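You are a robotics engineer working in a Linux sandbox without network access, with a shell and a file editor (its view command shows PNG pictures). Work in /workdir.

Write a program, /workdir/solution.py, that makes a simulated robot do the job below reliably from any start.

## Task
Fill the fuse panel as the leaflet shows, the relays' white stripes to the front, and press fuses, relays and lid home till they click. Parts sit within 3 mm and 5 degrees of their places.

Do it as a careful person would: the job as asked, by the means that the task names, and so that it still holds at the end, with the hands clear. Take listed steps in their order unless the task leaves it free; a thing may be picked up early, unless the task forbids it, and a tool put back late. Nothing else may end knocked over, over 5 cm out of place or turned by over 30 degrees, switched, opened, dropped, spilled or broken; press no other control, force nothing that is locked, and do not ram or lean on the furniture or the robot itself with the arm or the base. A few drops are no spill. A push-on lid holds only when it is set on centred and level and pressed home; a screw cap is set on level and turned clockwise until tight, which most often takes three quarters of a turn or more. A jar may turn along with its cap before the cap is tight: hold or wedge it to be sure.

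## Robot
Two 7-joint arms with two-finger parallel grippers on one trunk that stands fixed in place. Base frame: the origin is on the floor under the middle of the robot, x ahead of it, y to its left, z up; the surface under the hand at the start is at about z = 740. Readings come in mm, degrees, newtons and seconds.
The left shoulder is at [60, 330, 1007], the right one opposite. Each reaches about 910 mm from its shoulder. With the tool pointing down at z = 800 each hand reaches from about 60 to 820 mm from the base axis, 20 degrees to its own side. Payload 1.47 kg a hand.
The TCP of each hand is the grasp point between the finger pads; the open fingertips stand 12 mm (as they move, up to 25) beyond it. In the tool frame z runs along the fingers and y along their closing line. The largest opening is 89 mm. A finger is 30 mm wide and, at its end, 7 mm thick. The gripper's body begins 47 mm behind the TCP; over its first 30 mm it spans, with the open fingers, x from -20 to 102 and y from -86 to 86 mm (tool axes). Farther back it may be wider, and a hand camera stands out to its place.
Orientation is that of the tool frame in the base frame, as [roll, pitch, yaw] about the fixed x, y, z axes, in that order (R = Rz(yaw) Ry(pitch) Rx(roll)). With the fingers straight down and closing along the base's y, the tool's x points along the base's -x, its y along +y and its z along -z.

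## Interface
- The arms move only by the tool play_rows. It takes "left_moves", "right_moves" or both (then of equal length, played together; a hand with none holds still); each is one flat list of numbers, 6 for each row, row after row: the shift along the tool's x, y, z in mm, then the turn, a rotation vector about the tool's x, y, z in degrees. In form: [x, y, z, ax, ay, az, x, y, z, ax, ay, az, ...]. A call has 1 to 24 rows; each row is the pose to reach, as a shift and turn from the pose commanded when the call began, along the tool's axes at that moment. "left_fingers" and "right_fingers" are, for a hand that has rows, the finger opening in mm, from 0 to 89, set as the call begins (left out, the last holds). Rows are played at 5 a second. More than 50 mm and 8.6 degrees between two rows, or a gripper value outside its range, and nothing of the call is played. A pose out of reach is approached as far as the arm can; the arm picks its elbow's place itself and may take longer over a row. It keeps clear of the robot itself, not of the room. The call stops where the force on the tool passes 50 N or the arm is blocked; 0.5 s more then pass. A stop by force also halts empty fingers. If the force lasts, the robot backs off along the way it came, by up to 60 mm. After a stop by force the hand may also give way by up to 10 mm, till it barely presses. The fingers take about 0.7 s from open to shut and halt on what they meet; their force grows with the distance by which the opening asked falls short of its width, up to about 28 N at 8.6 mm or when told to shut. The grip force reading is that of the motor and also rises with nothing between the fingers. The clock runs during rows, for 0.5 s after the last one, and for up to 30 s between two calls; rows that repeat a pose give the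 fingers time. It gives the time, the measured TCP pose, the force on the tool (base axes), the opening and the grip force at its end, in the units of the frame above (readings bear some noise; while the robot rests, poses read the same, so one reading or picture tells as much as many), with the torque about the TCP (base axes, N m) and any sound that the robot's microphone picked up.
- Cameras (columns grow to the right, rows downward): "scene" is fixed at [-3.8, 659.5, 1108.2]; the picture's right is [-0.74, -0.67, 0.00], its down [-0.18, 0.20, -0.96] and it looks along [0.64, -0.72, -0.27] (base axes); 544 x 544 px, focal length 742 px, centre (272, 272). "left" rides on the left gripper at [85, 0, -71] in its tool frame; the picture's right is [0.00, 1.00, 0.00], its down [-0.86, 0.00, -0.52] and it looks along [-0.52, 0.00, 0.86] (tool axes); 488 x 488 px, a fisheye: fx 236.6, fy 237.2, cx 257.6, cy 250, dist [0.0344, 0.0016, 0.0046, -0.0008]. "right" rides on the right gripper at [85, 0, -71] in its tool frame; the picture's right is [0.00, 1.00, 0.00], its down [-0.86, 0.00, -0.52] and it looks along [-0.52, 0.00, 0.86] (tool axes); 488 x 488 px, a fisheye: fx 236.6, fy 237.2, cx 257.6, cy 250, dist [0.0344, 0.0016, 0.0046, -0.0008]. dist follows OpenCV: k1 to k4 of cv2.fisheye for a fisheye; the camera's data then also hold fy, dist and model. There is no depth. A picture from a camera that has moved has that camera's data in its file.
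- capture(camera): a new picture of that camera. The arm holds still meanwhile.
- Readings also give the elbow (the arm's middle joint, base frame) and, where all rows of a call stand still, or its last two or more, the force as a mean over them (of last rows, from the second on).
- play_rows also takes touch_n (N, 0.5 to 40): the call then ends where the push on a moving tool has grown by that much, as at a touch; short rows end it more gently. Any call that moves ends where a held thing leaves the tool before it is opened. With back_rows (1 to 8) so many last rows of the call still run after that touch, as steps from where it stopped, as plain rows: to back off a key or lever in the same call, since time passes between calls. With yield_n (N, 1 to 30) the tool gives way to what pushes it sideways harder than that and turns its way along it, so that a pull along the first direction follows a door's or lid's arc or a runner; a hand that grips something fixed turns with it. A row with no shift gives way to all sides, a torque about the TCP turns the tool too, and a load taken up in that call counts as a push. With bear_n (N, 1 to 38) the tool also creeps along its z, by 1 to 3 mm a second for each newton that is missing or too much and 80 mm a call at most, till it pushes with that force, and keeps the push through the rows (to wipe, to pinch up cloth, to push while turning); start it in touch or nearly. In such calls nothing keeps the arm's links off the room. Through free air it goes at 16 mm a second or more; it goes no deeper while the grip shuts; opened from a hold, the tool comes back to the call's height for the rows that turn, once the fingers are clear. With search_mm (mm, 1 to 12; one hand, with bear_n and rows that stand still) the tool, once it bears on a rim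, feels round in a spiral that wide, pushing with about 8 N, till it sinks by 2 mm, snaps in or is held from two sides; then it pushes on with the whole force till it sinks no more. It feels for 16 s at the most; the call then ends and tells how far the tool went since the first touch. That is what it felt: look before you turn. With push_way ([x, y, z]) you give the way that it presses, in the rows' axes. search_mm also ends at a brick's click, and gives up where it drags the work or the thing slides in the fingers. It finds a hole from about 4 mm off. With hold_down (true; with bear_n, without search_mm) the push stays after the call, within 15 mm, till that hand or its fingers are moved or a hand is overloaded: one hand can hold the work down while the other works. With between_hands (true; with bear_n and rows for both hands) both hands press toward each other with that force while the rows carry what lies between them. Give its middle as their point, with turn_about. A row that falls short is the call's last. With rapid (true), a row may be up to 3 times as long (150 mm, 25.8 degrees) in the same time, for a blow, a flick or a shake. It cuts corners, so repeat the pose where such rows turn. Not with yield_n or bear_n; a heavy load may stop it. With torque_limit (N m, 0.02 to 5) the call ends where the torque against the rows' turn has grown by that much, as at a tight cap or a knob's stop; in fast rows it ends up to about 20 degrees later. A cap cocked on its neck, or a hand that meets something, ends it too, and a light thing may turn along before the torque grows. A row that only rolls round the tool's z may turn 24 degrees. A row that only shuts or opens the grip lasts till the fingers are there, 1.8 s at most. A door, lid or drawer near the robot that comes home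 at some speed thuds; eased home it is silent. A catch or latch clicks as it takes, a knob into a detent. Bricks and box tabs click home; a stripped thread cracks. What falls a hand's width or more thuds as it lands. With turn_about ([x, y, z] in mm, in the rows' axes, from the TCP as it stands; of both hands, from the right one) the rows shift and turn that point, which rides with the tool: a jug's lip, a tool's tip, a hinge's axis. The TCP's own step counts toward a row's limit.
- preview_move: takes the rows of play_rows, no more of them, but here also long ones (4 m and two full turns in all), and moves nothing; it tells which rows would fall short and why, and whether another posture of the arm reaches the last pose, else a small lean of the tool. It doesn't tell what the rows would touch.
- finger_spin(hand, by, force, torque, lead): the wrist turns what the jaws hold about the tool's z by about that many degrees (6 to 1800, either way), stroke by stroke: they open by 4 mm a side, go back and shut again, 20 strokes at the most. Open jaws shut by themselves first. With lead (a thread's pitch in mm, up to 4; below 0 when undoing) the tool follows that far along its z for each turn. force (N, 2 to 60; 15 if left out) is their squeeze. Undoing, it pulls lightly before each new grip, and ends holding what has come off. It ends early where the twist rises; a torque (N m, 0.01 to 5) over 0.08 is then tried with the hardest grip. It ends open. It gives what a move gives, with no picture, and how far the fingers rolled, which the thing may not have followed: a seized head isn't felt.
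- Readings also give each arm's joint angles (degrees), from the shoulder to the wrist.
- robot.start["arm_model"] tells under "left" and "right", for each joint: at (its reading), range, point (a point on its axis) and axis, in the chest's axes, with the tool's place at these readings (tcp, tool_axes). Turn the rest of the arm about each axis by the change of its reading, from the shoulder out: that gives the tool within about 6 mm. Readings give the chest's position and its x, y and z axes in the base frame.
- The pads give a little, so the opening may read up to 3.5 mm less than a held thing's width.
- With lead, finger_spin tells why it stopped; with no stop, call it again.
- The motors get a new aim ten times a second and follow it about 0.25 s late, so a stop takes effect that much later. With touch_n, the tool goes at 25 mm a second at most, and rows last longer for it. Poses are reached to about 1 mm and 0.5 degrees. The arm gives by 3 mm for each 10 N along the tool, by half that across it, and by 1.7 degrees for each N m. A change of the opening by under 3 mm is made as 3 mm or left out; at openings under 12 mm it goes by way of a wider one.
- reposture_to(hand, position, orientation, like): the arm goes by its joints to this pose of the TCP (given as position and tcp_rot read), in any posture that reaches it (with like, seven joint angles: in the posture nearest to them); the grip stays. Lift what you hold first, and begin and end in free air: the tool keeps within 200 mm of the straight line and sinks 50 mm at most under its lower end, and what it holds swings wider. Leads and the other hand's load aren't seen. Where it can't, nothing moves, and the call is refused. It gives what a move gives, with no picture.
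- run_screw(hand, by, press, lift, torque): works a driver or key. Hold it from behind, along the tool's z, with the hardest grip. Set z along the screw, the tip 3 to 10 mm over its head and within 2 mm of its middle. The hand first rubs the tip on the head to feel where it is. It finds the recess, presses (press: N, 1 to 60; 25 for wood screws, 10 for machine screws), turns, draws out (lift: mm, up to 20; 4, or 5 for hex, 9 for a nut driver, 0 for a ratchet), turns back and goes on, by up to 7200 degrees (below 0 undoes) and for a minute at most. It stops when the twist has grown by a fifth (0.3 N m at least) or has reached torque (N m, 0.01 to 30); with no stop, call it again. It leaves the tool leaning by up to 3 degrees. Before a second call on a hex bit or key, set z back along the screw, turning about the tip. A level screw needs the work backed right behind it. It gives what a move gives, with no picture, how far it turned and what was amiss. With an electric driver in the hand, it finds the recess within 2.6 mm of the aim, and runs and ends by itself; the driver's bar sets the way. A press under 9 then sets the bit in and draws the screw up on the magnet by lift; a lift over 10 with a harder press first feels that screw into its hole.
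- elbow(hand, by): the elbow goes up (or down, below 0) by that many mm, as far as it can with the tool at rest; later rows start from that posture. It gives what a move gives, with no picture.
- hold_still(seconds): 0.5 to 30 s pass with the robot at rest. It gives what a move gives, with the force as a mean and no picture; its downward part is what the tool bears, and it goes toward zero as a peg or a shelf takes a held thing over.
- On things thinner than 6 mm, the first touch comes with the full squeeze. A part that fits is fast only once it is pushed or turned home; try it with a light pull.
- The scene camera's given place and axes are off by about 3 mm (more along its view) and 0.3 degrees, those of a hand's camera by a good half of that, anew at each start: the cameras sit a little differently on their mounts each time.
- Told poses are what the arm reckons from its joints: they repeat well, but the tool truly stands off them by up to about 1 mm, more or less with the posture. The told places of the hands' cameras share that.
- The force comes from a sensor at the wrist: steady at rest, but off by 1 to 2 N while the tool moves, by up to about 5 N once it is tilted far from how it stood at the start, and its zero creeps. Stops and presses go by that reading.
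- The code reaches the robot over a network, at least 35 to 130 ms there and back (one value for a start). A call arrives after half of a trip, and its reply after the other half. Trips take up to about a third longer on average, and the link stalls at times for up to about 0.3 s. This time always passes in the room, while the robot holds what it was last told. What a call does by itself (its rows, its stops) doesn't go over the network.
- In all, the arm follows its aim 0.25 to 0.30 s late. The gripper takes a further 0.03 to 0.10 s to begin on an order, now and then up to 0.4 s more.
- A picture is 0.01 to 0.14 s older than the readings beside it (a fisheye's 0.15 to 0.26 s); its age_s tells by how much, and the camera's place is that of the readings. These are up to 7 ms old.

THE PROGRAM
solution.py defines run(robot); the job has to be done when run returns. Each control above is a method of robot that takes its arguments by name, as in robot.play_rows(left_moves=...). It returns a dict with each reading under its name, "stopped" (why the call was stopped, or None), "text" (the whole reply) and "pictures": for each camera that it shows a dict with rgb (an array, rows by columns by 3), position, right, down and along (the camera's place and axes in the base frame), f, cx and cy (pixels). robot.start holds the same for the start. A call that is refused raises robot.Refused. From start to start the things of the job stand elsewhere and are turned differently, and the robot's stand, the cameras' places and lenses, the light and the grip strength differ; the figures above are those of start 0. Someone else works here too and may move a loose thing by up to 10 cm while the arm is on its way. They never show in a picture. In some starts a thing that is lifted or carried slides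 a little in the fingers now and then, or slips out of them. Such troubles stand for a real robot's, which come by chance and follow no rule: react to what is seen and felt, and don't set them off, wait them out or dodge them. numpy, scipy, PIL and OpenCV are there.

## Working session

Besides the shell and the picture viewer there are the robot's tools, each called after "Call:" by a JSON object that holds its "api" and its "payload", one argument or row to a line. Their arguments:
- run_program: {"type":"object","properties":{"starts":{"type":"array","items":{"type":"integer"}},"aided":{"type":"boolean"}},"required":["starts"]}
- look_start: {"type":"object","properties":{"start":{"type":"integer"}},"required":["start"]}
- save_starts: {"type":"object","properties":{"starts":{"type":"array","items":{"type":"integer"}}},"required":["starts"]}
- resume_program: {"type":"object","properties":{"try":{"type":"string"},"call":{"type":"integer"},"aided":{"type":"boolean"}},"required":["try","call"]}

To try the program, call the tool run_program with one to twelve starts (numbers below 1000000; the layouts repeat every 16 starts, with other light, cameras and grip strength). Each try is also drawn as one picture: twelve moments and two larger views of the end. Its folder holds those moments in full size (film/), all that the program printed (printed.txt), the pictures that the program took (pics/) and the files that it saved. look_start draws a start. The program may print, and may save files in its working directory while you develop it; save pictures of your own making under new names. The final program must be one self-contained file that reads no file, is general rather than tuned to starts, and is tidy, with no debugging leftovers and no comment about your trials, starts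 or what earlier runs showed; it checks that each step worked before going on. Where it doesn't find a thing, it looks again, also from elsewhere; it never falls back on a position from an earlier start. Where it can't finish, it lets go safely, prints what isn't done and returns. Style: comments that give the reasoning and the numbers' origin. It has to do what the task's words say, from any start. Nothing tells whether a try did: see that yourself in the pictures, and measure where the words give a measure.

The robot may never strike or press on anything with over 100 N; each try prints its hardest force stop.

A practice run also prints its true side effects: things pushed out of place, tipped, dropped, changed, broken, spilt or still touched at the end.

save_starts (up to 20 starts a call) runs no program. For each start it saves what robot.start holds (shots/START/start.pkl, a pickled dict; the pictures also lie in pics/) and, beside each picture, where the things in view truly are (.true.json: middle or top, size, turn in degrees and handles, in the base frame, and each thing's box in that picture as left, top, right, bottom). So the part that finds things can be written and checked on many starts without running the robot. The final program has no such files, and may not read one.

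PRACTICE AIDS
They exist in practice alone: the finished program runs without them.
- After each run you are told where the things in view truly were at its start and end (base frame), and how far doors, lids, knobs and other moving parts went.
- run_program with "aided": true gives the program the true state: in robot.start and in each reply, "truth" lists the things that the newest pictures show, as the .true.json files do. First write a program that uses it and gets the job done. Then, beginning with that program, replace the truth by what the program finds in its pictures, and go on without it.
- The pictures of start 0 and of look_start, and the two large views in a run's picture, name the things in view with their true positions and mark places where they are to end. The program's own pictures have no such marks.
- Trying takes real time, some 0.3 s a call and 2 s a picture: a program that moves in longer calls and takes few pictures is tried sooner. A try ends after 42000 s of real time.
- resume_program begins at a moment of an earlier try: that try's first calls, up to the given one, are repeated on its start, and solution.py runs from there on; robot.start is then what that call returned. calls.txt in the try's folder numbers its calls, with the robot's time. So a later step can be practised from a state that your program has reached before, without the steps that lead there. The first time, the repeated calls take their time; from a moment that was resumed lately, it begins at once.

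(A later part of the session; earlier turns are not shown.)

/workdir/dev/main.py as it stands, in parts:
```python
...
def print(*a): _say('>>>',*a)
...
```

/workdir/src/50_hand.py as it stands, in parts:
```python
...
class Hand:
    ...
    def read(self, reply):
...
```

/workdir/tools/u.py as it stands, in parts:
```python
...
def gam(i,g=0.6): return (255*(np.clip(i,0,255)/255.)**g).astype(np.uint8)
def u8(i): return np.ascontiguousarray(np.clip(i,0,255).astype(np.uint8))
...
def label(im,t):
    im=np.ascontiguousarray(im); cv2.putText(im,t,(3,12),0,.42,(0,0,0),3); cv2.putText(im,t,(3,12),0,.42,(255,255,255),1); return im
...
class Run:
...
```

Call:
{"api": "run_program", "payload": {
  "starts": [402,408,409,410,411,412,413,414,415],
  "aided": true
}}

```text
start 402: the program ran to its end; ended at 1786 s after 1329 calls; force stops 1, the hardest at 50 N; side effects: none; picture: runs/043_start402/film.png
truly, at the start (base frame, mm): grey relay middle [470.0, -318.0, 759.0], turned -123.0 degrees; black relay middle [479.0, -491.0, 754.0], turned -87.0 degrees; green relay middle [489.0, -405.0, 759.0], turned -125.0 degrees; green maxi fuse middle [799.0, 34.0, 764.0], turned -61.0 degrees; blue maxi fuse middle [770.0, 86.0, 764.0], turned -61.0 degrees; red blade fuse middle [540.0, 35.0, 757.0], turned -118.0 degrees; orange blade fuse middle [480.0, 15.0, 757.0], turned -118.0 degrees; yellow blade fuse middle [497.0, -46.0, 757.0], turned -118.0 degrees; blue blade fuse middle [523.0, 96.0, 757.0], turned -118.0 degrees; blue blade fuse middle [518.0, -5.0, 757.0], turned -118.0 degrees; white blade fuse middle [458.0, -25.0, 757.0], turned -118.0 degrees; red blade fuse middle [501.0, 56.0, 757.0], turned -118.0 degrees; yellow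 blade fuse middle [562.0, 76.0, 757.0], turned -118.0 degrees; panel lid middle [658.0, -505.0, 772.0], turned -98.0 degrees; long fuse holder middle [510.0, 25.0, 747.0], turned -118.0 degrees; leaflet middle [941.0, -258.0, 873.0], turned -74.0 degrees
truly, at the end (base frame, mm): yellow blade fuse middle [601.0, -199.0, 780.0], turned -90.0 degrees; red blade fuse middle [601.0, -165.0, 779.0], turned -90.0 degrees; panel lid middle [640.0, -180.0, 796.0], turned -90.0 degrees

start 408: the program ran to its end; ended at 1089 s after 767 calls; force stops 0; side effects: none; picture: runs/043_start408/film.png
truly, at the start (base frame, mm): grey relay middle [517.0, -383.0, 759.0], turned -66.0 degrees; black relay middle [455.0, -486.0, 759.0], turned -122.0 degrees; green relay middle [549.0, -308.0, 759.0], turned -107.0 degrees; green maxi fuse middle [736.0, 68.0, 764.0], turned -76.0 degrees; blue maxi fuse middle [721.0, 126.0, 764.0], turned -76.0 degrees; red blade fuse middle [535.0, 163.0, 757.0], turned -83.0 degrees; orange blade fuse middle [497.0, 112.0, 757.0], turned -83.0 degrees; yellow blade fuse middle [546.0, 72.0, 757.0], turned -83.0 degrees; blue blade fuse middle [485.0, 204.0, 757.0], turned -83.0 degrees; blue blade fuse middle [541.0, 118.0, 757.0], turned -83.0 degrees; white blade fuse middle [503.0, 67.0, 757.0], turned -83.0 degrees; red blade fuse middle [491.0, 158.0, 757.0], turned -83.0 degrees; yellow blade fuse middle [529.0, 209.0, 757.0], turned -83.0 degrees; panel lid middle [699.0, -419.0, 772.0], turned -119.0 degrees; long fuse holder middle [516.0, 138.0, 747.0], turned -83.0 degrees; short fuse holder middle [728.0, 97.0, 750.0], turned -76.0 degrees
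truly, at the end (base frame, mm): grey relay middle [670.0, -64.0, 784.0], turned -90.0 degrees; black relay middle [670.0, -130.0, 785.0], turned -90.0 degrees; green relay middle [670.0, -196.0, 784.0], turned -90.0 degrees; green maxi fuse middle [628.0, -205.0, 781.0], turned -90.0 degrees; blue maxi fuse middle [606.0, 90.0, 744.0], turned 156.0 degrees; red blade fuse middle [535.0, 163.0, 757.0], turned -83.0 degrees; orange blade fuse middle [497.0, 112.0, 757.0], turned -83.0 degrees; yellow blade fuse middle [546.0, 72.0, 757.0], turned -83.0 degrees; blue blade fuse middle [485.0, 204.0, 757.0], turned -83.0 degrees; blue blade fuse middle [541.0, 118.0, 757.0], turned -83.0 degrees; white blade fuse middle [503.0, 67.0, 757.0], turned -83.0 degrees; red blade fuse middle [491.0, 158.0, 757.0], turned -83.0 degrees; yellow blade fuse middle [529.0, 209.0, 757.0], turned -83.0 degrees; panel lid middle [782.0, -471.0, 772.0], turned -117.0 degrees

start 409: the program ran to its end; ended at 2028 s after 1518 calls; force stops 3, the hardest at 50 N; side effects: none; picture: runs/043_start409/film.png
truly, at the start (base frame, mm): grey relay middle [523.0, -346.0, 754.0], turned 27.0 degrees; black relay middle [608.0, -476.0, 754.0], turned -123.0 degrees; green relay middle [637.0, -342.0, 754.0], turned 85.0 degrees; green maxi fuse middle [742.0, 162.0, 764.0], turned -89.0 degrees; blue maxi fuse middle [740.0, 222.0, 764.0], turned -89.0 degrees; red blade fuse middle [647.0, 152.0, 757.0], turned -121.0 degrees; orange blade fuse middle [585.0, 135.0, 757.0], turned -121.0 degrees; yellow blade fuse middle [599.0, 73.0, 757.0], turned -121.0 degrees; blue blade fuse middle [633.0, 214.0, 757.0], turned -121.0 degrees; blue blade fuse middle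 [623.0, 112.0, 757.0], turned -121.0 degrees; white blade fuse middle [562.0, 96.0, 757.0], turned -121.0 degrees; red blade fuse middle [609.0, 175.0, 757.0], turned -121.0 degrees; yellow blade fuse middle [671.0, 191.0, 757.0], turned -121.0 degrees; panel lid middle [768.0, -441.0, 772.0], turned -106.0 degrees; long fuse holder middle [616.0, 143.0, 747.0], turned -121.0 degrees; short fuse holder middle [741.0, 192.0, 750.0], turned -89.0 degrees
truly, at the end (base frame, mm): yellow blade fuse middle [651.0, -149.0, 779.0], turned -90.0 degrees; blue blade fuse middle [651.0, -47.0, 779.0], turned -90.0 degrees; panel lid middle [690.0, -130.0, 796.0], turned -90.0 degrees

start 410: the program ran to its end; ended at 1322 s after 1088 calls; force stops 3, the hardest at 50 N; side effects: none; picture: runs/043_start410/film.png
truly, at the start (base frame, mm): grey relay middle [537.0, -191.0, 754.0], turned 135.0 degrees; black relay middle [600.0, -285.0, 759.0], turned -85.0 degrees; green relay middle [463.0, -126.0, 759.0], turned -74.0 degrees; green maxi fuse middle [702.0, 239.0, 764.0], turned -52.0 degrees; blue maxi fuse middle [664.0, 286.0, 764.0], turned -52.0 degrees; red blade fuse middle [571.0, 176.0, 757.0], turned -81.0 degrees; orange blade fuse middle [535.0, 123.0, 757.0], turned -81.0 degrees; yellow blade fuse middle [586.0, 85.0, 757.0], turned -81.0 degrees; blue blade fuse middle [520.0, 214.0, 757.0], turned -81.0 degrees; blue blade fuse middle [578.0, 130.0, 757.0], turned -81.0 degrees; white blade fuse middle [542.0, 78.0, 757.0], turned -81.0 degrees; red blade fuse middle [527.0, 168.0, 757.0], turned -81.0 degrees; yellow blade fuse middle [563.0, 221.0, 757.0], turned -81.0 degrees; panel lid middle [716.0, -285.0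, 772.0], turned -77.0 degrees; long fuse holder middle [553.0, 149.0, 747.0], turned -81.0 degrees; short fuse holder middle [683.0, 262.0, 750.0], turned -52.0 degrees
truly, at the end (base frame, mm): grey relay middle [720.0, 36.0, 784.0], turned -90.0 degrees; black relay middle [720.0, -30.0, 784.0], turned -90.0 degrees; green relay middle [720.0, -96.0, 784.0], turned -90.0 degrees; green maxi fuse middle [678.0, -105.0, 781.0], turned -90.0 degrees; blue maxi fuse middle [651.0, -105.0, 781.0], turned -90.0 degrees; red blade fuse middle [651.0, -15.0, 779.0], turned -90.0 degrees; orange blade fuse middle [678.0, 19.0, 779.0], turned -90.0 degrees; yellow blade fuse middle [651.0, -49.0, 779.0], turned -90.0 degrees; blue blade fuse middle [678.0, -49.0, 779.0], turned -90.0 degrees; blue blade fuse middle [651.0, 53.0, 779.0], turned -90.0 degrees; white blade fuse middle [651.0, 19.0, 779.0], turned -90.0 degrees; red blade fuse middle [678.0, 53.0, 779.0], turned -90.0 degrees; yellow blade fuse middle [678.0, -15.0, 780.0], turned -90.0 degrees; panel lid middle [690.0, -30.0, 796.0], turned -90.0 degrees

start 411: the program ran to its end; ended at 1170 s after 919 calls; force stops 1, the hardest at 50 N; side effects: none; picture: runs/043_start411/film.png
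truly, at the start (base frame, mm): grey relay middle [417.0, -325.0, 759.0], turned -74.0 degrees; black relay middle [478.0, -399.0, 759.0], turned -117.0 degrees; green relay middle [507.0, -283.0, 759.0], turned -87.0 degrees; green maxi fuse middle [722.0, 99.0, 764.0], turned -87.0 degrees; blue maxi fuse middle [719.0, 159.0, 764.0], turned -87.0 degrees; red blade fuse middle [494.0, 144.0, 757.0], turned -62.0 degrees; orange blade fuse middle [478.0, 83.0, 757.0], turned -62.0 degrees; yellow blade fuse middle [538.0, 63.0, 757.0], turned -62.0 degrees; blue blade fuse middle [434.0, 164.0, 757.0], turned -62.0 degrees; blue blade fuse middle [516.0, 104.0, 757.0], turned -62.0 degrees; white blade fuse middle [500.0, 42.0, 757.0], turned -62.0 degrees; red blade fuse middle [456.0, 123.0, 757.0], turned -62.0 degrees; yellow blade fuse middle [473.0, 185.0, 757.0], turned -62.0 degrees; panel lid middle [692.0, -354.0, 772.0], turned -82.0 degrees; long fuse holder middle [486.0, 114.0, 747.0], turned -62.0 degrees; short fuse holder middle [721.0, 129.0, 750.0], turned -87.0 degrees
truly, at the end (base frame, mm): grey relay middle [670.0, -14.0, 784.0], turned -90.0 degrees; blue maxi fuse middle [601.0, -155.0, 782.0], turned -90.0 degrees; red blade fuse middle [601.0, -65.0, 779.0], turned -90.0 degrees; orange blade fuse middle [628.0, -31.0, 779.0], turned -90.0 degrees; yellow blade fuse middle [601.0, -99.0, 779.0], turned -90.0 degrees; blue blade fuse middle [628.0, -99.0, 780.0], turned -90.0 degrees; blue blade fuse middle [601.0, 3.0, 779.0], turned -90.0 degrees; white blade fuse middle [601.0, -31.0, 779.0], turned -90.0 degrees; red blade fuse middle [628.0, 3.0, 780.0], turned -90.0 degrees; yellow blade fuse middle [628.0, -65.0, 779.0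], turned -90.0 degrees; panel lid middle [640.0, -80.0, 796.0], turned -90.0 degrees

start 412: the program ran to its end; ended at 1136 s after 896 calls; force stops 0; side effects: none; picture: runs/043_start412/film.png
truly, at the start (base frame, mm): grey relay middle [537.0, -422.0, 759.0], turned -85.0 degrees; black relay middle [593.0, -501.0, 759.0], turned -56.0 degrees; green relay middle [496.0, -337.0, 759.0], turned -105.0 degrees; green maxi fuse middle [815.0, 34.0, 764.0], turned -69.0 degrees; blue maxi fuse middle [794.0, 90.0, 764.0], turned -69.0 degrees; red blade fuse middle [615.0, 110.0, 757.0], turned -114.0 degrees; orange blade fuse middle [556.0, 86.0, 757.0], turned -114.0 degrees; yellow blade fuse middle [578.0, 26.0, 757.0], turned -114.0 degrees; blue blade fuse middle [594.0, 170.0, 757.0], turned -114.0 degrees; blue blade fuse middle [596.0, 68.0, 757.0], turned -114.0 degrees; white blade fuse middle [538.0, 44.0, 757.0], turned -114.0 degrees; red blade fuse middle [575.0, 128.0, 757.0], turned -114.0 degrees; yellow blade fuse middle [634.0, 152.0, 757.0], turned -114.0 degrees; panel lid middle [748.0, -508.0, 772.0], turned -69.0 degrees; long fuse holder middle [586.0, 98.0, 747.0], turned -114.0 degrees
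truly, at the end (base frame, mm): yellow blade fuse middle [651.0, -199.0, 779.0], turned -90.0 degrees; panel lid middle [690.0, -180.0, 796.0], turned -90.0 degrees

start 413: the program ran to its end; ended at 1225 s after 959 calls; force stops 2, the hardest at 50 N; side effects: none; picture: runs/043_start413/film.png
truly, at the start (base frame, mm): grey relay middle [533.0, -329.0, 759.0], turned -71.0 degrees; black relay middle [408.0, -395.0, 759.0], turned -118.0 degrees; green relay middle [481.0, -192.0, 754.0], turned -115.0 degrees; green maxi fuse middle [729.0, 169.0, 764.0], turned -63.0 degrees; blue maxi fuse middle [702.0, 223.0, 764.0], turned -63.0 degrees; red blade fuse middle [595.0, 189.0, 757.0], turned -97.0 degrees; orange blade fuse middle [546.0, 149.0, 757.0], turned -97.0 degrees; yellow blade fuse middle [584.0, 98.0, 757.0], turned -97.0 degrees; blue blade fuse middle [557.0, 241.0, 757.0], turned -97.0 degrees; blue blade fuse middle [589.0, 144.0, 757.0], turned -97.0 degrees; white blade fuse middle [540.0, 104.0, 757.0], turned -97.0 degrees; red blade fuse middle [551.0, 195.0, 757.0], turned -97.0 degrees; yellow blade fuse middle [601.0, 235.0, 757.0], turned -97.0 degrees; panel lid middle [761.0, -362.0, 772.0], turned -34.0 degrees; long fuse holder middle [570.0, 169.0, 747.0], turned -97.0 degrees; short fuse holder middle [716.0, 196.0, 750.0], turned -63.0 degrees
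truly, at the end (base frame, mm): grey relay middle [670.0, -14.0, 784.0], turned -90.0 degrees; black relay middle [670.0, -80.0, 784.0], turned -90.0 degrees; green relay middle [670.0, -146.0, 784.0], turned -90.0 degrees; green maxi fuse middle [628.0, -155.0, 781.0], turned -90.0 degrees; blue maxi fuse middle [601.0, -155.0, 781.0], turned -90.0 degrees; red blade fuse middle [601.0, -65.0, 779.0], turned -90.0 degrees; orange blade fuse middle [628.0, -31.0, 779.0], turned -90.0 degrees; yellow blade fuse middle [601.0, -99.0, 780.0], turned -90.0 degrees; blue blade fuse middle [628.0, -99.0, 779.0], turned -90.0 degrees; blue blade fuse middle [601.0, 3.0, 779.0], turned -90.0 degrees; white blade fuse middle [601.0, -31.0, 779.0], turned -90.0 degrees; red blade fuse middle [628.0, 3.0, 780.0], turned -90.0 degrees; yellow blade fuse middle [628.0, -65.0, 779.0], turned -90.0 degrees; panel lid middle [640.0, -80.0, 796.0], turned -90.0 degrees

start 414: the program ran to its end; ended at 1239 s after 991 calls; force stops 0; side effects: none; picture: runs/043_start414/film.png
truly, at the start (base frame, mm): grey relay middle [476.0, -195.0, 759.0], turned -85.0 degrees; black relay middle [468.0, -337.0, 759.0], turned -85.0 degrees; green relay middle [502.0, -258.0, 754.0], turned 161.0 degrees; green maxi fuse middle [685.0, 164.0, 764.0], turned -74.0 degrees; blue maxi fuse middle [669.0, 222.0, 764.0], turned -74.0 degrees; red blade fuse middle [597.0, 282.0, 757.0], turned -87.0 degrees; orange blade fuse middle [555.0, 233.0, 757.0], turned -87.0 degrees; yellow blade fuse middle [601.0, 190.0, 757.0], turned -87.0 degrees; blue blade fuse middle [550.0, 325.0, 757.0], turned -87.0 degrees; blue blade fuse middle [599.0, 236.0, 757.0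], turned -87.0 degrees; white blade fuse middle [557.0, 188.0, 757.0], turned -87.0 degrees; red blade fuse middle [553.0, 279.0, 757.0], turned -87.0 degrees; yellow blade fuse middle [594.0, 328.0, 757.0], turned -87.0 degrees; panel lid middle [686.0, -327.0, 772.0], turned -104.0 degrees; long fuse holder middle [576.0, 258.0, 747.0], turned -87.0 degrees; short fuse holder middle [677.0, 193.0, 750.0], turned -74.0 degrees
truly, at the end (base frame, mm): grey relay middle [670.0, 36.0, 784.0], turned -90.0 degrees; black relay middle [670.0, -30.0, 784.0], turned -90.0 degrees; green relay middle [670.0, -96.0, 784.0], turned -90.0 degrees; green maxi fuse middle [628.0, -105.0, 780.0], turned -90.0 degrees; blue maxi fuse middle [601.0, -105.0, 782.0], turned -90.0 degrees; red blade fuse middle [601.0, -15.0, 780.0], turned -90.0 degrees; orange blade fuse middle [628.0, 19.0, 779.0], turned -90.0 degrees; yellow blade fuse middle [628.0, -15.0, 779.0], turned -90.0 degrees; blue blade fuse middle [601.0, 53.0, 779.0], turned -90.0 degrees; blue blade fuse middle [628.0, -49.0, 779.0], turned -90.0 degrees; white blade fuse middle [601.0, 19.0, 779.0], turned -90.0 degrees; red blade fuse middle [628.0, 53.0, 779.0], turned -90.0 degrees; yellow blade fuse middle [601.0, -49.0, 780.0], turned -90.0 degrees; panel lid middle [640.0, -30.0, 796.0], turned -90.0 degrees; long fuse holder middle [576.0, 258.0, 747.0], turned -87.0 degrees

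start 415: the program ran to its end; ended at 1398 s after 1148 calls; force stops 0; side effects: none; picture: runs/043_start415/film.png
truly, at the start (base frame, mm): grey relay middle [570.0, -304.0, 759.0], turned -102.0 degrees; black relay middle [602.0, -366.0, 759.0], turned -124.0 degrees; green relay middle [525.0, -219.0, 759.0], turned -100.0 degrees; green maxi fuse middle [762.0, 171.0, 764.0], turned -79.0 degrees; blue maxi fuse middle [750.0, 230.0, 764.0], turned -79.0 degrees; red blade fuse middle [648.0, 276.0, 757.0], turned -112.0 degrees; orange blade fuse middle [590.0, 250.0, 757.0], turned -112.0 degrees; yellow blade fuse middle [614.0, 191.0, 757.0], turned -112.0 degrees; blue blade fuse middle [625.0, 335.0, 757.0], turned -112.0 degrees; blue blade fuse middle [631.0, 234.0, 757.0], turned -112.0 degrees; white blade fuse middle [573.0, 207.0, 757.0], turned -112.0 degrees; red blade fuse middle [608.0, 293.0, 757.0], turned -112.0 degrees; yellow blade fuse middle [666.0, 319.0, 757.0], turned -112.0 degrees; panel lid middle [716.0, -315.0, 772.0], turned -91.0 degrees; long fuse holder middle [619.0, 263.0, 747.0], turned -112.0 degrees
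truly, at the end (base frame, mm): grey relay middle [720.0, 36.0, 784.0], turned -90.0 degrees; black relay middle [720.0, -30.0, 784.0], turned -90.0 degrees; green relay middle [720.0, -96.0, 784.0], turned -90.0 degrees; green maxi fuse middle [678.0, -105.0, 782.0], turned -90.0 degrees; blue maxi fuse middle [651.0, -105.0, 781.0], turned -90.0 degrees; red blade fuse middle [678.0, 53.0, 779.0], turned -90.0 degrees; orange blade fuse middle [678.0, 19.0, 779.0], turned -90.0 degrees; yellow blade fuse middle [651.0, -49.0, 779.0], turned -90.0 degrees; blue blade fuse middle [651.0, 53.0, 779.0], turned -90.0 degrees; blue blade fuse middle [678.0, -49.0, 779.0], turned -90.0 degrees; white blade fuse middle [651.0, 19.0, 779.0], turned -90.0 degrees; red blade fuse middle [651.0, -15.0, 779.0], turned -90.0 degrees; yellow blade fuse middle [678.0, -15.0, 779.0], turned -90.0 degrees; panel lid middle [690.0, -30.0, 796.0], turned -90.0 degrees; long fuse holder middle [619.0, 263.0, 747.0], turned -112.0 degrees
```

```bash
cd /workdir; awk '/===== maxi blue/{f=1} f' runs/043_start408/trace.txt | cut -c1-210 | head -70; cat runs/043_start408/printed.txt | head
```

```text
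[276 360s] ===== maxi blue 75 -38.5
[291 381s] examine [36, 37, 38] 721 117 (2.5 2.5) sure 1.00 at 719.6 126.4 764.1 yaw -78 tilt 0 | err -1.4 0.4 0.1 yaw -76.0 tilt 0
[299 398s] picked #39 left lean 22 head 12 (2.7) w 29.6 at 719.2 126.5 764.0 yaw -76 tilt 0 | err -2.8 -0.5 -29.0 yaw -76.0 tilt 0 q 23 41 -5 91 -17 31 45
[301 401s] >>> blue maxi: it slipped out of the fingers
[301 401s]   lost at 616 -23 838 left stopped in row 7 (left hand): the held thing left the tool; the commanded pose is now the measured one
[317 424s] examine [40, 41, 42] 621 16 (2.2 2.1) sure 1.00 at 628.6 22.0 744.5 yaw -81 tilt 90 | err -0.4 1.0 0.5 yaw -81.0 tilt 90
[317 424s] shift_fuse
[317 424s] free_up
[335 460s] picked #45 left lean 0 head 99 (2.7) w 34.4 at 628.1 21.2 744.4 yaw -80 tilt 90 | err -1.9 -0.8 -28.6 yaw -81.0 tilt 90 q 38 47 -14 79 12 56 121
[342 478s] put down 605 90 lean 0 head -24 q 19 30 6 94 -4 56 3
[356 493s] examine [46, 47, 48] 606 94 (2.3 2.3) sure 1.00 at 604.3 90.2 744.7 yaw -23 tilt 90 | err -1.7 0.2 0.7 yaw 156.0 tilt 90
[356 493s] shift_fuse
[363 504s] >>> blue maxi: there is no free place on the table to turn it
[379 526s] examine [51, 52, 53] 607 94 (2.4 2.3) sure 1.00 at 604.3 90.1 744.6 yaw -23 tilt 90 | err -1.7 0.1 0.6 yaw 156.0 tilt 90
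[379 526s] shift_fuse
[386 538s] >>> blue maxi: there is no free place on the table to turn it
[403 562s] examine [56, 57, 58] 607 94 (2.4 2.3) sure 1.00 at 604.2 90.1 743.9 yaw -24 tilt 90 | err -1.8 0.1 -0.1 yaw 156.0 tilt 90
[403 562s] shift_fuse
[410 574s] >>> blue maxi: there is no free place on the table to turn it
[427 596s] examine [61, 62, 63] 607 94 (2.4 2.2) sure 1.00 at 604.3 90.0 744.3 yaw -24 tilt 90 | err -1.7 -0.0 0.3 yaw 156.0 tilt 90
[427 596s] shift_fuse
[434 608s] >>> blue maxi: there is no free place on the table to turn it
[451 630s] examine [66, 67, 68] 607 94 (2.4 2.3) sure 1.00 at 604.2 90.0 744.9 yaw -23 tilt 90 | err -1.8 -0.0 0.9 yaw 156.0 tilt 90
[451 630s] shift_fuse
[458 642s] >>> blue maxi: there is no free place on the table to turn it
[475 664s] examine [71, 72, 73] 605 96 (2.4 2.3) sure 1.00 at 604.0 90.1 744.9 yaw -24 tilt 90 | err -2.0 0.1 0.9 yaw 156.0 tilt 90
[475 664s] shift_fuse
[482 676s] >>> blue maxi: there is no free place on the table to turn it
[499 698s] examine [76, 77, 78] 607 94 (2.4 2.3) sure 1.00 at 604.1 89.9 745.3 yaw -23 tilt 90 | err -1.9 -0.1 1.3 yaw 156.0 tilt 90
[499 698s] shift_fuse
[506 710s] >>> blue maxi: there is no free place on the table to turn it
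[522 732s] examine [81, 82, 83] 605 96 (2.4 2.3) sure 1.00 at 604.0 90.1 745.1 yaw -24 tilt 90 | err -2.0 0.1 1.1 yaw 156.0 tilt 90
[522 732s] shift_fuse
[529 744s] >>> blue maxi: there is no free place on the table to turn it
[545 765s] examine [86, 87, 88] 607 94 (2.4 2.3) sure 1.00 at 604.1 90.0 744.8 yaw -24 tilt 90 | err -1.9 -0.0 0.8 yaw 156.0 tilt 90
[545 765s] shift_fuse
[552 777s] >>> blue maxi: there is no free place on the table to turn it
[569 799s] examine [91, 92, 93] 607 94 (2.4 2.3) sure 1.00 at 604.3 90.0 744.7 yaw -24 tilt 90 | err -1.7 -0.0 0.7 yaw 156.0 tilt 90
[569 799s] shift_fuse
[576 811s] >>> blue maxi: there is no free place on the table to turn it
[592 833s] examine [96, 97, 98] 605 96 (2.4 2.3) sure 1.00 at 604.1 90.1 744.7 yaw -24 tilt 90 | err -1.9 0.1 0.7 yaw 156.0 tilt 90
[592 833s] shift_fuse
[599 844s] >>> blue maxi: there is no free place on the table to turn it
[615 866s] examine [101, 102, 103] 605 96 (2.4 2.3) sure 1.00 at 604.2 90.1 745.0 yaw -23 tilt 90 | err -1.8 0.1 1.0 yaw 156.0 tilt 90
[615 866s] shift_fuse
[622 878s] >>> blue maxi: there is no free place on the table to turn it
[638 899s] examine [106, 107, 108] 607 94 (2.4 2.3) sure 1.00 at 604.2 89.8 745.2 yaw -23 tilt 90 | err -1.8 -0.2 1.2 yaw 156.0 tilt 90
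[638 899s] shift_fuse
[645 911s] >>> blue maxi: there is no free place on the table to turn it
[661 932s] examine [111, 112, 113] 605 96 (2.4 2.3) sure 1.00 at 604.2 89.7 744.7 yaw -24 tilt 90 | err -1.8 -0.3 0.7 yaw 156.0 tilt 90
[661 932s] shift_fuse
[668 944s] >>> blue maxi: there is no free place on the table to turn it
[685 967s] examine [116, 117, 118] 605 95 (2.4 2.3) sure 1.00 at 604.4 89.9 745.4 yaw -23 tilt 90 | err -1.6 -0.1 1.4 yaw 156.0 tilt 90
[685 967s] shift_fuse
[692 978s] >>> blue maxi: there is no free place on the table to turn it
[712 1008s] examine [121, 122, 123] 605 96 (2.4 2.4) sure 1.00 at 604.3 90.1 744.2 yaw -24 tilt 90 | err -1.7 0.1 0.2 yaw 156.0 tilt 90
[712 1008s] shift_fuse
[719 1019s] >>> blue maxi: there is no free place on the table to turn it
[735 1041s] examine [126, 127, 128] 607 94 (2.4 2.3) sure 1.00 at 604.2 90.1 744.9 yaw -24 tilt 90 | err -1.8 0.1 0.9 yaw 156.0 tilt 90
[735 1041s] shift_fuse
[742 1052s] >>> blue maxi: there is no free place on the table to turn it
[758 1074s] examine [131, 132, 133] 605 96 (2.4 2.3) sure 1.00 at 603.9 90.0 744.9 yaw -24 tilt 90 | err -2.1 0.0 0.9 yaw 156.0 tilt 90
[758 1074s] shift_fuse
[765 1085s] >>> blue maxi: there is no free place on the table to turn it
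[767 1089s] >>> Stopped: too many attempts went wrong. Not fitted: blue maxi, red blade, orange blade, yellow blade, blue blade, blue blade, white blade, red blade, yellow blade, dark lid.
[767 1089s] end real 887 pictures 135 step ('maxi', 'blue', 75, -38.5)
```

```bash
cd /workdir; cat src/40_colour.py src/44_find.py
```

```text
# ---------------------------------------------------------------------- colours
# Colours are taken as log(R/G), log(B/G) and log(G), less those of the table in the same
# picture. That takes out the light, the camera's cast and its exposure.

NEUTRAL = np.array([-.07, .14])            # where white, grey and black plastic lie
# Hue about the neutral point and its tolerance (degrees); least saturation. The table has
# a saturation of 0.16 and the holders' wood 0.36, both at the hue of orange.
HUES = {"red": (0, 30, .25), "blue": (122, 42, .17), "green": (-147, 38, .2),
        "yellow": (-90, 13, .45), "orange": (-63, 13, .57)}


def log_colours(rgb):
    red, green, blue = np.moveaxis(np.log(np.maximum(rgb, 0) + 6), -1, 0)    # 6 damps the grain
    return np.stack([red - green, blue - green, green], -1)


def relate_to_table(picture, known):
    """Give a picture its colours and its bare table; returns the table's own colour.

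    That is the median of what lies in the table's place and is like the known colour, if any.
    Stains and shadows change the table's lightness a lot, but hardly its tint.
    """
    colours = log_colours(cv2.GaussianBlur(picture.rgb, (0, 0), .6))
    points = Pose([580, 0, TABLE_Z], spin(-90)).at(grid(1200, 440, 8))
    seen = picture.at(points, colours)[picture.at(points, picture.clear) > .99]
    if known is not None:
        seen = seen[(abs(seen - known) < [.06, .08, .6]).all(1)]
    table = np.median(seen, 0) if len(seen) > 50 else known
    picture.colours = (colours - table).astype(np.float32)
    bare = (abs(picture.colours - [0, -.01, 0]) < [.07, .08, .6]).all(-1)
    picture.bare = cv2.medianBlur(bare.astype(np.float32), 3) * picture.clear
    return table


def likeness(picture, colour):
    """For each pixel, from 0 to 1, how like a part of this colour it is; NaN where hidden."""
    tint = picture.colours[..., :2] - NEUTRAL
    light = picture.colours[..., 2]
    saturation = np.linalg.norm(tint, axis=-1)
    if colour in HUES:
        hue, tolerance, least = HUES[colour]
        off = abs(wrap(np.degrees(np.arctan2(tint[..., 1], tint[..., 0])) - hue))
        like = (ramp(saturation, least - .08, least + .08)
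                * ramp(off, 1.25 * tolerance, .75 * tolerance))
    elif colour == "shaded":     # between the fingers, even white is just a darker table
        like = ramp(light, -.1, -.45)
    else:
        # The table's coolness is -0.21, its shadows' less; a grey side's -0.15, a top's 0.
        coolness, plain = tint[..., 1] - tint[..., 0], ramp(saturation, .32, .22)
        cool, dark = ramp(coolness, -.2, -.12), ramp(light, -.7, -1)
        if colour == "white":
            like = plain * ramp(coolness, -.18, -.1) * ramp(light, -.4, -.1)
        elif colour == "dark":
            like = np.maximum(plain * cool, dark)
        else:                    # under glare, black is as light as grey; see shows_colour
            like = plain * np.maximum(cool, dark)
    if colour != "dark":         # the lid makes the panel look no different where it covers it
        like = like * picture.loose
    return np.where(picture.clear > .5, like, np.nan).astype(np.float32)


# ---------------------------------------------------------------------- finding parts

# Heights at which a part may rest: table, long holder, short holder, panel, lid.
FLOORS = (TABLE_Z, 754.0, 760.0, PANEL_Z, 785.0)
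HOLDERS = {"blade": FLOORS[1], "maxi": FLOORS[2]}
STANDING, LYING, UPTURNED, ON_END = turn([(0, 0, 0), (90, 0, 0), (180, 0, 0), (0, 90, 0)])
LEVEL = np.cos(np.radians(10))             # tilted by more, a part leans on something
WORKPLACE = Pose([575, -110, 0], spin(-90)), 1140, 610     # what the arms can work on
# In a plan: the height at which a part shows best, the radius that it fills, and that of a
# ring which is clear of it.
BLOBS = {"relay": (760, 11, 36), "maxi": (765, 7, 30), "blade": (760, 4, 19), "lid": (785, 50, 150)}


class Part:
    def __init__(self, kind, colour, pose, pictures=()):
        self.kind, self.colour, self.pose = kind, colour, pose
        self.pictures = list(pictures)           # of it and its surroundings
        self.shape = SHAPES[kind]

    @property
    def middle(self):
        return self.pose.at(self.shape.middle)

    @property
    def upright(self):
        return self.pose.R[2, 2] > LEVEL

    @property
    def upturned(self):
        return self.pose.R[2, 2] < -LEVEL

    @property
    def flat(self):
        return abs(self.pose.R[2, 1]) > LEVEL

    @property
    def askew(self):
        return abs(self.pose.R[2]).max() < LEVEL

    def hull(self, margin):
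        """Corners of a box round the body and its pins."""
        shape = self.shape
        return self.pose.at([(x * (shape.width / 2 + margin), y * (shape.depth / 2 + margin), z)
                             for x in (-1, 1) for y in (-1, 1)
                             for z in (-shape.pins - margin, shape.height + margin)])

    def contains(self, points):
        shape = self.shape
        local = self.pose.inverse().at(points) - shape.middle
        return (2 * abs(local) < [shape.width, shape.depth, shape.height]).all(-1)

    def placed(self, middle, axes):
        """The same part with the middle of its body elsewhere, and with other axes."""
        pose = Pose(middle - axes @ self.shape.middle, axes)
        return Part(self.kind, self.colour, pose, self.pictures)


def fixtures(panel):
    """The panel's body, and the cable that leaves it at the back and dives into the table."""
    return [Part(kind, "black", panel * Pose([x, y, TABLE_Z - PANEL_Z]))
            for kind, x, y in (("panel", 0, 0), ("cable", 60, 96))]


def over(panel, points, margin):
    """Whether points lie over the panel, which is 216 by 118 at its foot, or so near to it."""
    return (abs(panel.inverse().at(points)[..., :2]) < [108 + margin, 58.5 + margin]).all(-1)


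def panel_top(picture, panel):
    """A plan of the panel's top in 1 mm cells, where that is clear, and the pose it was seen in."""
    panel = fit_panel(picture, panel) or panel
    return (cv2.GaussianBlur(picture.plan(panel, 204, 104, 1), (0, 0), 1.2),
            picture.plan(panel, 204, 104, 1, picture.clear)[..., None], panel)


def discount_panel(picture, panel, empty):
    """Grey, black and white parts look like the panel, so on it only what has changed counts.

    empty is the plan of its top from before the work. Glare adds a smooth sheen to that.
    """
    plan, clear, seen = panel_top(picture, panel)
    change = (plan - empty) * clear
    sheen = cv2.medianBlur(np.clip(change + 128, 0, 255).astype(np.uint8), 61) - 128.0
    change = abs((change - sheen) * clear).max(-1)
    contrast = np.percentile(empty[..., 1], 97) - np.median(empty[..., 1])       # of the print
    changed = ramp(cv2.morphologyEx(change, cv2.MORPH_CLOSE, np.ones((7, 7))) / contrast, .2, .45)

    covered = np.any([picture.silhouette(fixture.hull(1)) for fixture in fixtures(panel)], 0)
    pixels = np.argwhere(covered)[:, ::-1]
    cells = seen.inverse().at(picture.at_height(pixels, seen.p[2]))[:, :2] * [1, -1]
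    # Its walls and the cable are simply plain and dark.
    unlike_wall = ramp(abs(picture.colours[covered] - [*NEUTRAL, -1.5]) * [4, 4, .7], .6, .85)
    picture.loose = np.ones(covered.shape)
    picture.loose[covered] = np.where((abs(cells) < [101, 51]).all(1),
                                      picture.sample(cells + [101.5, 51.5], changed),
                                      unlike_wall.max(1))


def sightings(pictures, kind, colour, panel, anywhere, area=WORKPLACE):
    """Patches of this part's colour and size, as (score, place), the likeliest first.

    The print on the panel and in the leaflet has the parts' colours, so these two places
    count only when the part may be anywhere.
    """
    height, inner, outer = BLOBS[kind]
    frame, width, depth = area
    pitch = max(1.5, inner / 5)
    points = Pose([*frame.p[:2], height], frame.R).at(grid(width, depth, pitch))
    over_panel = over(panel, points, 10)         # with a margin for its height
    radius = np.linalg.norm(grid(2.4 * outer, 2.4 * outer, pitch), axis=-1)
    disc, ring = radius < inner, abs(radius - outer) < .15 * outer
    # On the panel only solid patches count: its frames are under 2 cells wide.
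    core = np.ones((1, 1) if kind == "lid" else (4, 4))

    def mean_over(kernel, image):
        return cv2.filter2D(image, -1, kernel / kernel.sum())

    total, weights = 0, 1e-3
    for picture in pictures:
        pixels = picture.project(points)
        like = around = np.nan_to_num(picture.sample(pixels, likeness(picture, colour)))
        if colour == "white":                    # in the midst of grey or black it is lettering
            around = np.nan_to_num(picture.sample(pixels, likeness(picture, "grey")))
        solid = anywhere * cv2.morphologyEx(like, cv2.MORPH_OPEN, core)
        patch = (mean_over(disc, np.where(over_panel, solid, like))
                 - 1.5 * mean_over(ring, np.where(over_panel, solid, around)))
        # The steepest view of a place counts most.
        weight = (unit(picture.pose.p - points)[..., 2] ** 8
                  * mean_over(disc, picture.sample(pixels, picture.clear)) ** 4)
        total, weights = total + weight * patch, weights + weight
    score = cv2.GaussianBlur(total / weights, (0, 0), .6 * inner / pitch)

    beside, behind, _ = np.moveaxis(panel.inverse().at(points), -1, 0)
    score[(behind > LEAFLET_BEHIND + 20) & (abs(beside) < LEAFLET_HALF - 40)] *= .5 * anywhere
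    score[(2 * abs(WORKPLACE[0].inverse().at(points)[..., :2]) > WORKPLACE[1:]).any(-1)] = 0
    found = []
    while score.max() > .12 and len(found) < 5:  # an orange fuse on the wood gives only 0.2
        place = points.reshape(-1, 3)[score.argmax()]
        found.append((score.max(), place))
        score[distance(points, place) < 1.4 * outer] = 0
    return found


def colour_share(part, pictures, colour):
    """How much of the faces of a part in this pose has a colour, from 0 to 1."""
    points, normals = part.pose.at(part.shape.patches), part.shape.normals @ part.pose.R.T
    total, weights = 0, 1e-3
    for picture in pictures:
        facing = np.einsum("fpk,fk->fp", unit(picture.pose.p - points), normals)
        weight = ramp(facing * picture.at(points, picture.clear), .1, 1)
        total += np.nansum(weight * picture.at(points, likeness(picture, colour)))
        weights += weight.sum()
    return total / weights


def shows_colour(part, pictures):
    """How surely, from 0 to 1, a part in this pose has its colour."""
    shares = {colour: colour_share(part, pictures, colour) for colour in (*HUES, "white", "grey")}
    hue = max(HUES, key=shares.get)
    if shares[hue] > .4 * shares["grey"]:
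        return float(hue == part.colour)
    if part.colour == "white":
        return ramp(shares["white"] / (shares["grey"] + 1e-3), .1, .5)
    if part.colour == "grey":
        # Glare and lettering only ever lighten, so the darkest view of the upper face tells:
        # grey has -0.05 or more, black under -0.3. But pins on top cast shadows.
        face = part.middle + UP * part.shape.height / 2 + grid(18, 18, 1.5)
        shade = min(np.percentile(picture.at(face, picture.colours)[..., 2],
                                  50 if part.upturned else 15) for picture in pictures)
        return ramp(shade + .2 * part.upturned, -.33, -.1)
    return float(part.colour not in HUES)        # the grey relay is home before black is asked for


def stripe_contrast(relay, pictures):
    """How much lighter a relay is all along its stripe's place than on either side of it."""
    lines = relay.pose.at([[(x, y, relay.shape.height) for x in (-9, -5, -2, 2, 5, 9)]
                           for y in (-10, -12.9, -7.1)])
    contrasts = [0]
    for picture in pictures:
        stripe, *beside = picture.at(lines, picture.colours)[..., 2]
        contrasts.append(stripe.min() - np.mean(beside, 1).max())
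    return max(contrasts)


def pins_shown(part, pictures):
    """How much bare metal shows where the pins of a part in this pose would be."""
    shape, total = part.shape, 0
    shares = list(product((-.3, -.15, .15, .3), (-.25, 0, .25), (-.35, -.55, -.75)))
    points = np.multiply(shares, [shape.width, shape.depth, shape.pins])
    for picture in pictures:
        metal = likeness(picture, "white") + .5 * likeness(picture, "grey")
        total += np.nansum(picture.at(part.pose.at(points), metal)
                           * shape.shows(points, part.pose.inverse().at(picture.pose.p)))
    return total / len(points) / len(pictures)


def which_way_round(part, pictures):
    """An outline leaves open where stripe and pins are: look for them."""
    turns = [spin(angle) @ part.pose.R for angle in (0, 90, 180, 270)]
    # On its pins, a relay has its middle 24.6 mm above the table; else it is 13.7 mm.
    if part.kind == "relay" and part.middle[2] > TABLE_Z + 19:
        upright = max((part.placed(part.middle, axes) for axes in turns),
                      key=lambda relay: stripe_contrast(relay, pictures))
        if stripe_contrast(upright, pictures) > .12:     # a stripe gives 0.3 to 1, a plain face 0
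            return upright
    if part.kind == "relay":
        options = [axes @ LYING for axes in turns]
    else:
        options = [part.pose.R, part.pose.R @ UPTURNED]
    lying = max((part.placed(part.middle, axes) for axes in options),
                key=lambda tried: pins_shown(tried, pictures))
    if part.kind == "relay" and pins_shown(lying, pictures) < .38:    # pins give 0.55 or more
        return part.placed(part.middle, part.pose.R @ UPTURNED)
    return lying


def rests(kind, over_socket):
    """The ways in which a part may rest on something level, as its axes and its middle's height."""
    shape = SHAPES[kind]
    if kind == "lid":                            # loose on the panel, its rim is 11 below the top
        return [(STANDING, floor + shape.height / 2) for floor in (TABLE_Z, PANEL_Z - 11)]
    if kind == "relay":                          # its body is as good as a cube
        return [(STANDING, floor + shape.height / 2 + pins)
                for floor in (TABLE_Z, PANEL_Z) for pins in (0, shape.pins)]
    slots = [HOLDERS[kind]] + over_socket * [PANEL_Z + .6 * shape.pins]      # the latter: half in
    return ([(STANDING, floor + shape.height / 2) for floor in slots]
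            + [(LYING, floor + shape.depth / 2) for floor in FLOORS]
            + [(UPTURNED, floor + shape.height / 2) for floor in (TABLE_Z, PANEL_Z)])


def locate(pictures, kind, colour, spot, panel):
    """The best pose and its scores for a part that the first picture shows at a spot.

    Each way of resting is tried at its own height; the other pictures tell them apart.
    """
    shape, first = SHAPES[kind], pictures[0]

    def best_fit(guesses, spread, count):
        fits = [search(shape, pictures, colour, Pose(middle - axes @ shape.middle, axes), spread,
                       count=count) for axes, middle in guesses]
        return max(fits, key=lambda fit: WEIGHTS @ fit[1])

    def seen_at(height, point=spot):
        return first.at_height(first.project(point), height)

    x, y, _ = panel.inverse().at(seen_at(PANEL_Z + shape.height))
    over_socket = any(np.hypot(x - socket[2], y - socket[3]) < 8 for socket in SOCKETS)
    guesses = [(spin(-90) @ axes, seen_at(height)) for axes, height in rests(kind, over_socket)]
    spreads = {"lid": (25, 25, 1, 0, 0, 50), "relay": (5, 5, 3, 0, 0, 30)}
    pose, scores = best_fit(guesses, spreads.get(kind, (3, 3, 1.5, 0, 0, 55)), 700)

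    # What has fallen may lean on something or stand on its end. Then a free fit
    # gains 0.4 or more; on a part that rests level, it gains 0.3 at most.
    middle = pose.at(shape.middle)
    if kind == "lid":
        guesses = [(turn(20 * level(way)) @ pose.R, seen_at(PANEL_Z + 9, middle))
                   for way in (0, 90, 180, 270)]
        free = best_fit(guesses, (8, 8, 8, 9, 9, 8), 1500)
    else:
        guesses = [(spin(yaw) @ axes, middle)
                   for yaw in (0, 90) for axes in (STANDING, LYING, ON_END)]
        free = best_fit(guesses, (3, 3, 4, 18, 18, 55), 1500)
    if WEIGHTS @ (free[1] - scores) > .35:
        pose, scores = free
    return refine(shape, pictures, pose, pose, (1, 1, 1, 0, 0, 3)), scores


def examine(pictures, kind, colour, spot, panel):
    """How surely, from 0 to 1, the pictures show such a part at a spot; and that part."""
    pose, scores = locate(pictures, kind, colour, spot, panel)
    part = Part(kind, colour, pose, pictures)
    fallen_fuse = kind in HOLDERS and not (part.upright or part.upturned)
    if fallen_fuse or kind == "relay" and not part.askew:
        part = which_way_round(part, pictures)
    if any(fixture.contains(part.middle) for fixture in fixtures(panel)):
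        fit = 0
    elif kind == "lid":                          # it scores 1.2 or more, other dark things 0.8
        fit = ramp(WEIGHTS @ scores, .8, 1.2)
    elif not over(panel, part.middle, 4):        # a true outline scores 0.37 or more
        fit = ramp(WEIGHTS @ scores, .8, 1.2) * ramp(scores[0], .2, .38)
    # The panel's print has edges of its own, so there the colour has to tell.
    elif colour == "black":                      # which shows only here and there
        fit = ramp(colour_share(part, pictures, colour), .05, .4)
    else:
        fit = ramp(colour_share(part, pictures, colour), .3, .6) * ramp(scores[0], .08, .2)
    return min(fit, shows_colour(part, pictures)), part


def blocked(points, pictures):
    """How many points may lie in something: low ones through which no picture sees the table."""
    points = points[points[:, 2] < CLEAR_Z]
    free = np.zeros(len(points), bool)
    for picture in pictures:
        free |= picture.at(points, picture.bare) > .5
    return len(points) - free.sum()
```

```bash
cd /workdir; cat src/48_grips.py; cat > /tmp/a.py <<'E'
exec(open('/workdir/tools/u.py').read())
R=Run('043_start408')
print([(k,R.E[k]['tag'],R.E[k]['hand']) for k in range(40,52)])
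ims=[]
for k in (43,44,49,50):
    p=R[k]; ims.append([label(gam(p.rgb,.8),str(k)),u8(p.bare[...,None]*p.rgb)])
cv2.imwrite('/tmp/o.png',cv2.resize(np.hstack([np.vstack(i) for i in ims]),None,fx=.85,fy=.85,interpolation=cv2.INTER_AREA)[...,::-1])
E
python3 /tmp/a.py
```

```text
# ---------------------------------------------------------------------- grips
# Every part is taken by its ends, so that the fingers fit between its neighbours in the panel
# and the camera looks at it from behind. A grasp is the tool's pose in the part's frame.

Grip = namedtuple("Grip", [
    "opening",   # before the grip
    "width",     # as read in the grip; the lid is held by its handle
    "floor",     # height of the fingers' lowest corner above the part's underside
    "seat",      # height of that underside above the panel when it is home
    "entry",     # the way from where the part meets the panel till it is home
    "hop",       # a little less than the width of its socket's funnel
    "probe"])    # the force at which a part that has found its way in has given way
GRIPS = {"relay": Grip(45, 28.4, 4, .8, 10.7, 1.9, 16),
         "maxi": Grip(41, 29.3, 4, .6, 12, 1.6, 15),
         "blade": Grip(27, 19.1, 2, .1, 6.4, 1.3, 9),
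         "lid": Grip(85, 69.9, 48, -12, 12, 2.2, 9)}
# How far a load may be off the planned grasp (spreads for search: ahead, along the closing line
# and up): as it is taken, once it has pivoted between the pads, and once it has slid too.
TAKEN, PIVOTED, SLID = DOUBTS = ((2.5, .4, .5, .5, 1.2, .5), (1.5, .6, .7, .5, 10, .5),
                                 (2.5, .6, 4, .5, 10, .5))
SEEN = (1.5, 1.5, .3, 0, 0, 3)             # the same for a resting part, as examine tells it
LEANS = (10, 16, 22, 28, 34, 40, 46, 52)   # leaning the tool lets the arm reach farther
TIP_FROM, TIP_TO = -30, 60     # the widest leans at which camera and wrist keep off the table
# Leans: while a fuse is pivoted; that at which it would be upright as its blades reach the edge
# that turns it; and that at which it is upright once they have slid off that edge.
PIVOT_LEAN, PIVOT_EDGE, PIVOT_TO = 50, 22, 10


def end_grasp(kind, lean):
    """For an upright part. The more the fingers lean, the nearer their corner comes to it."""
    grip, axes = GRIPS[kind], tool_axes(90, lean)
    ahead = min(SHAPES[kind].depth, 28) / 4 + 8 * max(0, 1 - lean / 45)
    corner = np.array([0, -ahead, grip.floor])
    return Pose(corner - axes @ [-15, 0, finger_length(grip.width)], axes)


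def relay_grasp(relay, towards, lean):
    """For a relay however it rests: the fingertips 4 mm beyond the middle of its body."""
    axes = tool_axes(towards, lean)
    return relay.pose.inverse() * Pose(relay.middle - 21 * axes[:, 2], axes)


def flat_grasp(fuse, towards):
    """For a fallen fuse: its cap 5 mm inside the fingers' corner, their tips 1 mm off the floor."""
    shape, axes = fuse.shape, tool_axes(towards, 0)
    cap = fuse.pose.at(UP * (shape.height - 1.5))
    corner = 10 if axes[:, 0] @ fuse.pose.R[:, 2] < -.5 else -10
    tip = finger_length(GRIPS[fuse.kind].width) + 1 - shape.depth / 2
    return fuse.pose.inverse() * Pose(cap - axes @ [corner, 0, tip], axes)


def rough_grasps(part):
    """Grasps from all round, good only for shifting a part, as (awkwardness, grasp, opening).

    Pads that meet it askew turn it square as they shut. Upright fingers may take it by
    either end of their width; leaning ones have only their lowest corner.
    """
    heights, hull = part.pose.at(part.shape.corners)[:, 2], part.hull(0)
    centre = np.append(hull.mean(0)[:2], max(heights.min() + 1, heights.max() - 14))
    in_slot = part.upright and part.kind in HOLDERS
    # Best shut along an axis that lies level: from end to end, else from face to face.
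    square = heading(part.pose.R[:, np.argmin(abs(part.pose.R[2]) + [0, .3, .6])]) + 90
    for angle in range(0, 360, 90 if in_slot else 15):
        towards = square + angle
        span = np.ptp(hull @ level(towards + 90))
        askew = abs(wrap(angle, 90)) + abs(wrap(angle, 180)) / 6
        for lean, back in ((0, 3), (0, 15), (0, 27), (20, 3), (40, 3)):
            axes, corner = tool_axes(towards, lean), centre - back * level(towards)
            tool = Pose(corner - axes @ [-15, 0, finger_length(span)], axes)
            yield (askew + lean / 2) / 5 + (back != 15), part.pose.inverse() * tool, span + 8
[(40, 'inspect', 'right'), (41, 'inspect', 'right'), (42, 'inspect', 'right'), (43, 'raise_fuse>look_round', 'left'), (44, 'raise_fuse>look_round', 'left'), (45, 'raise_fuse>pick', 'left'), (46, 'inspect', 'left'), (47, 'inspect', 'left'), (48, 'inspect', 'left'), (49, 'raise_fuse>look_round', 'left'), (50, 'raise_fuse>look_round', 'left'), (51, 'inspect', 'left')]
```

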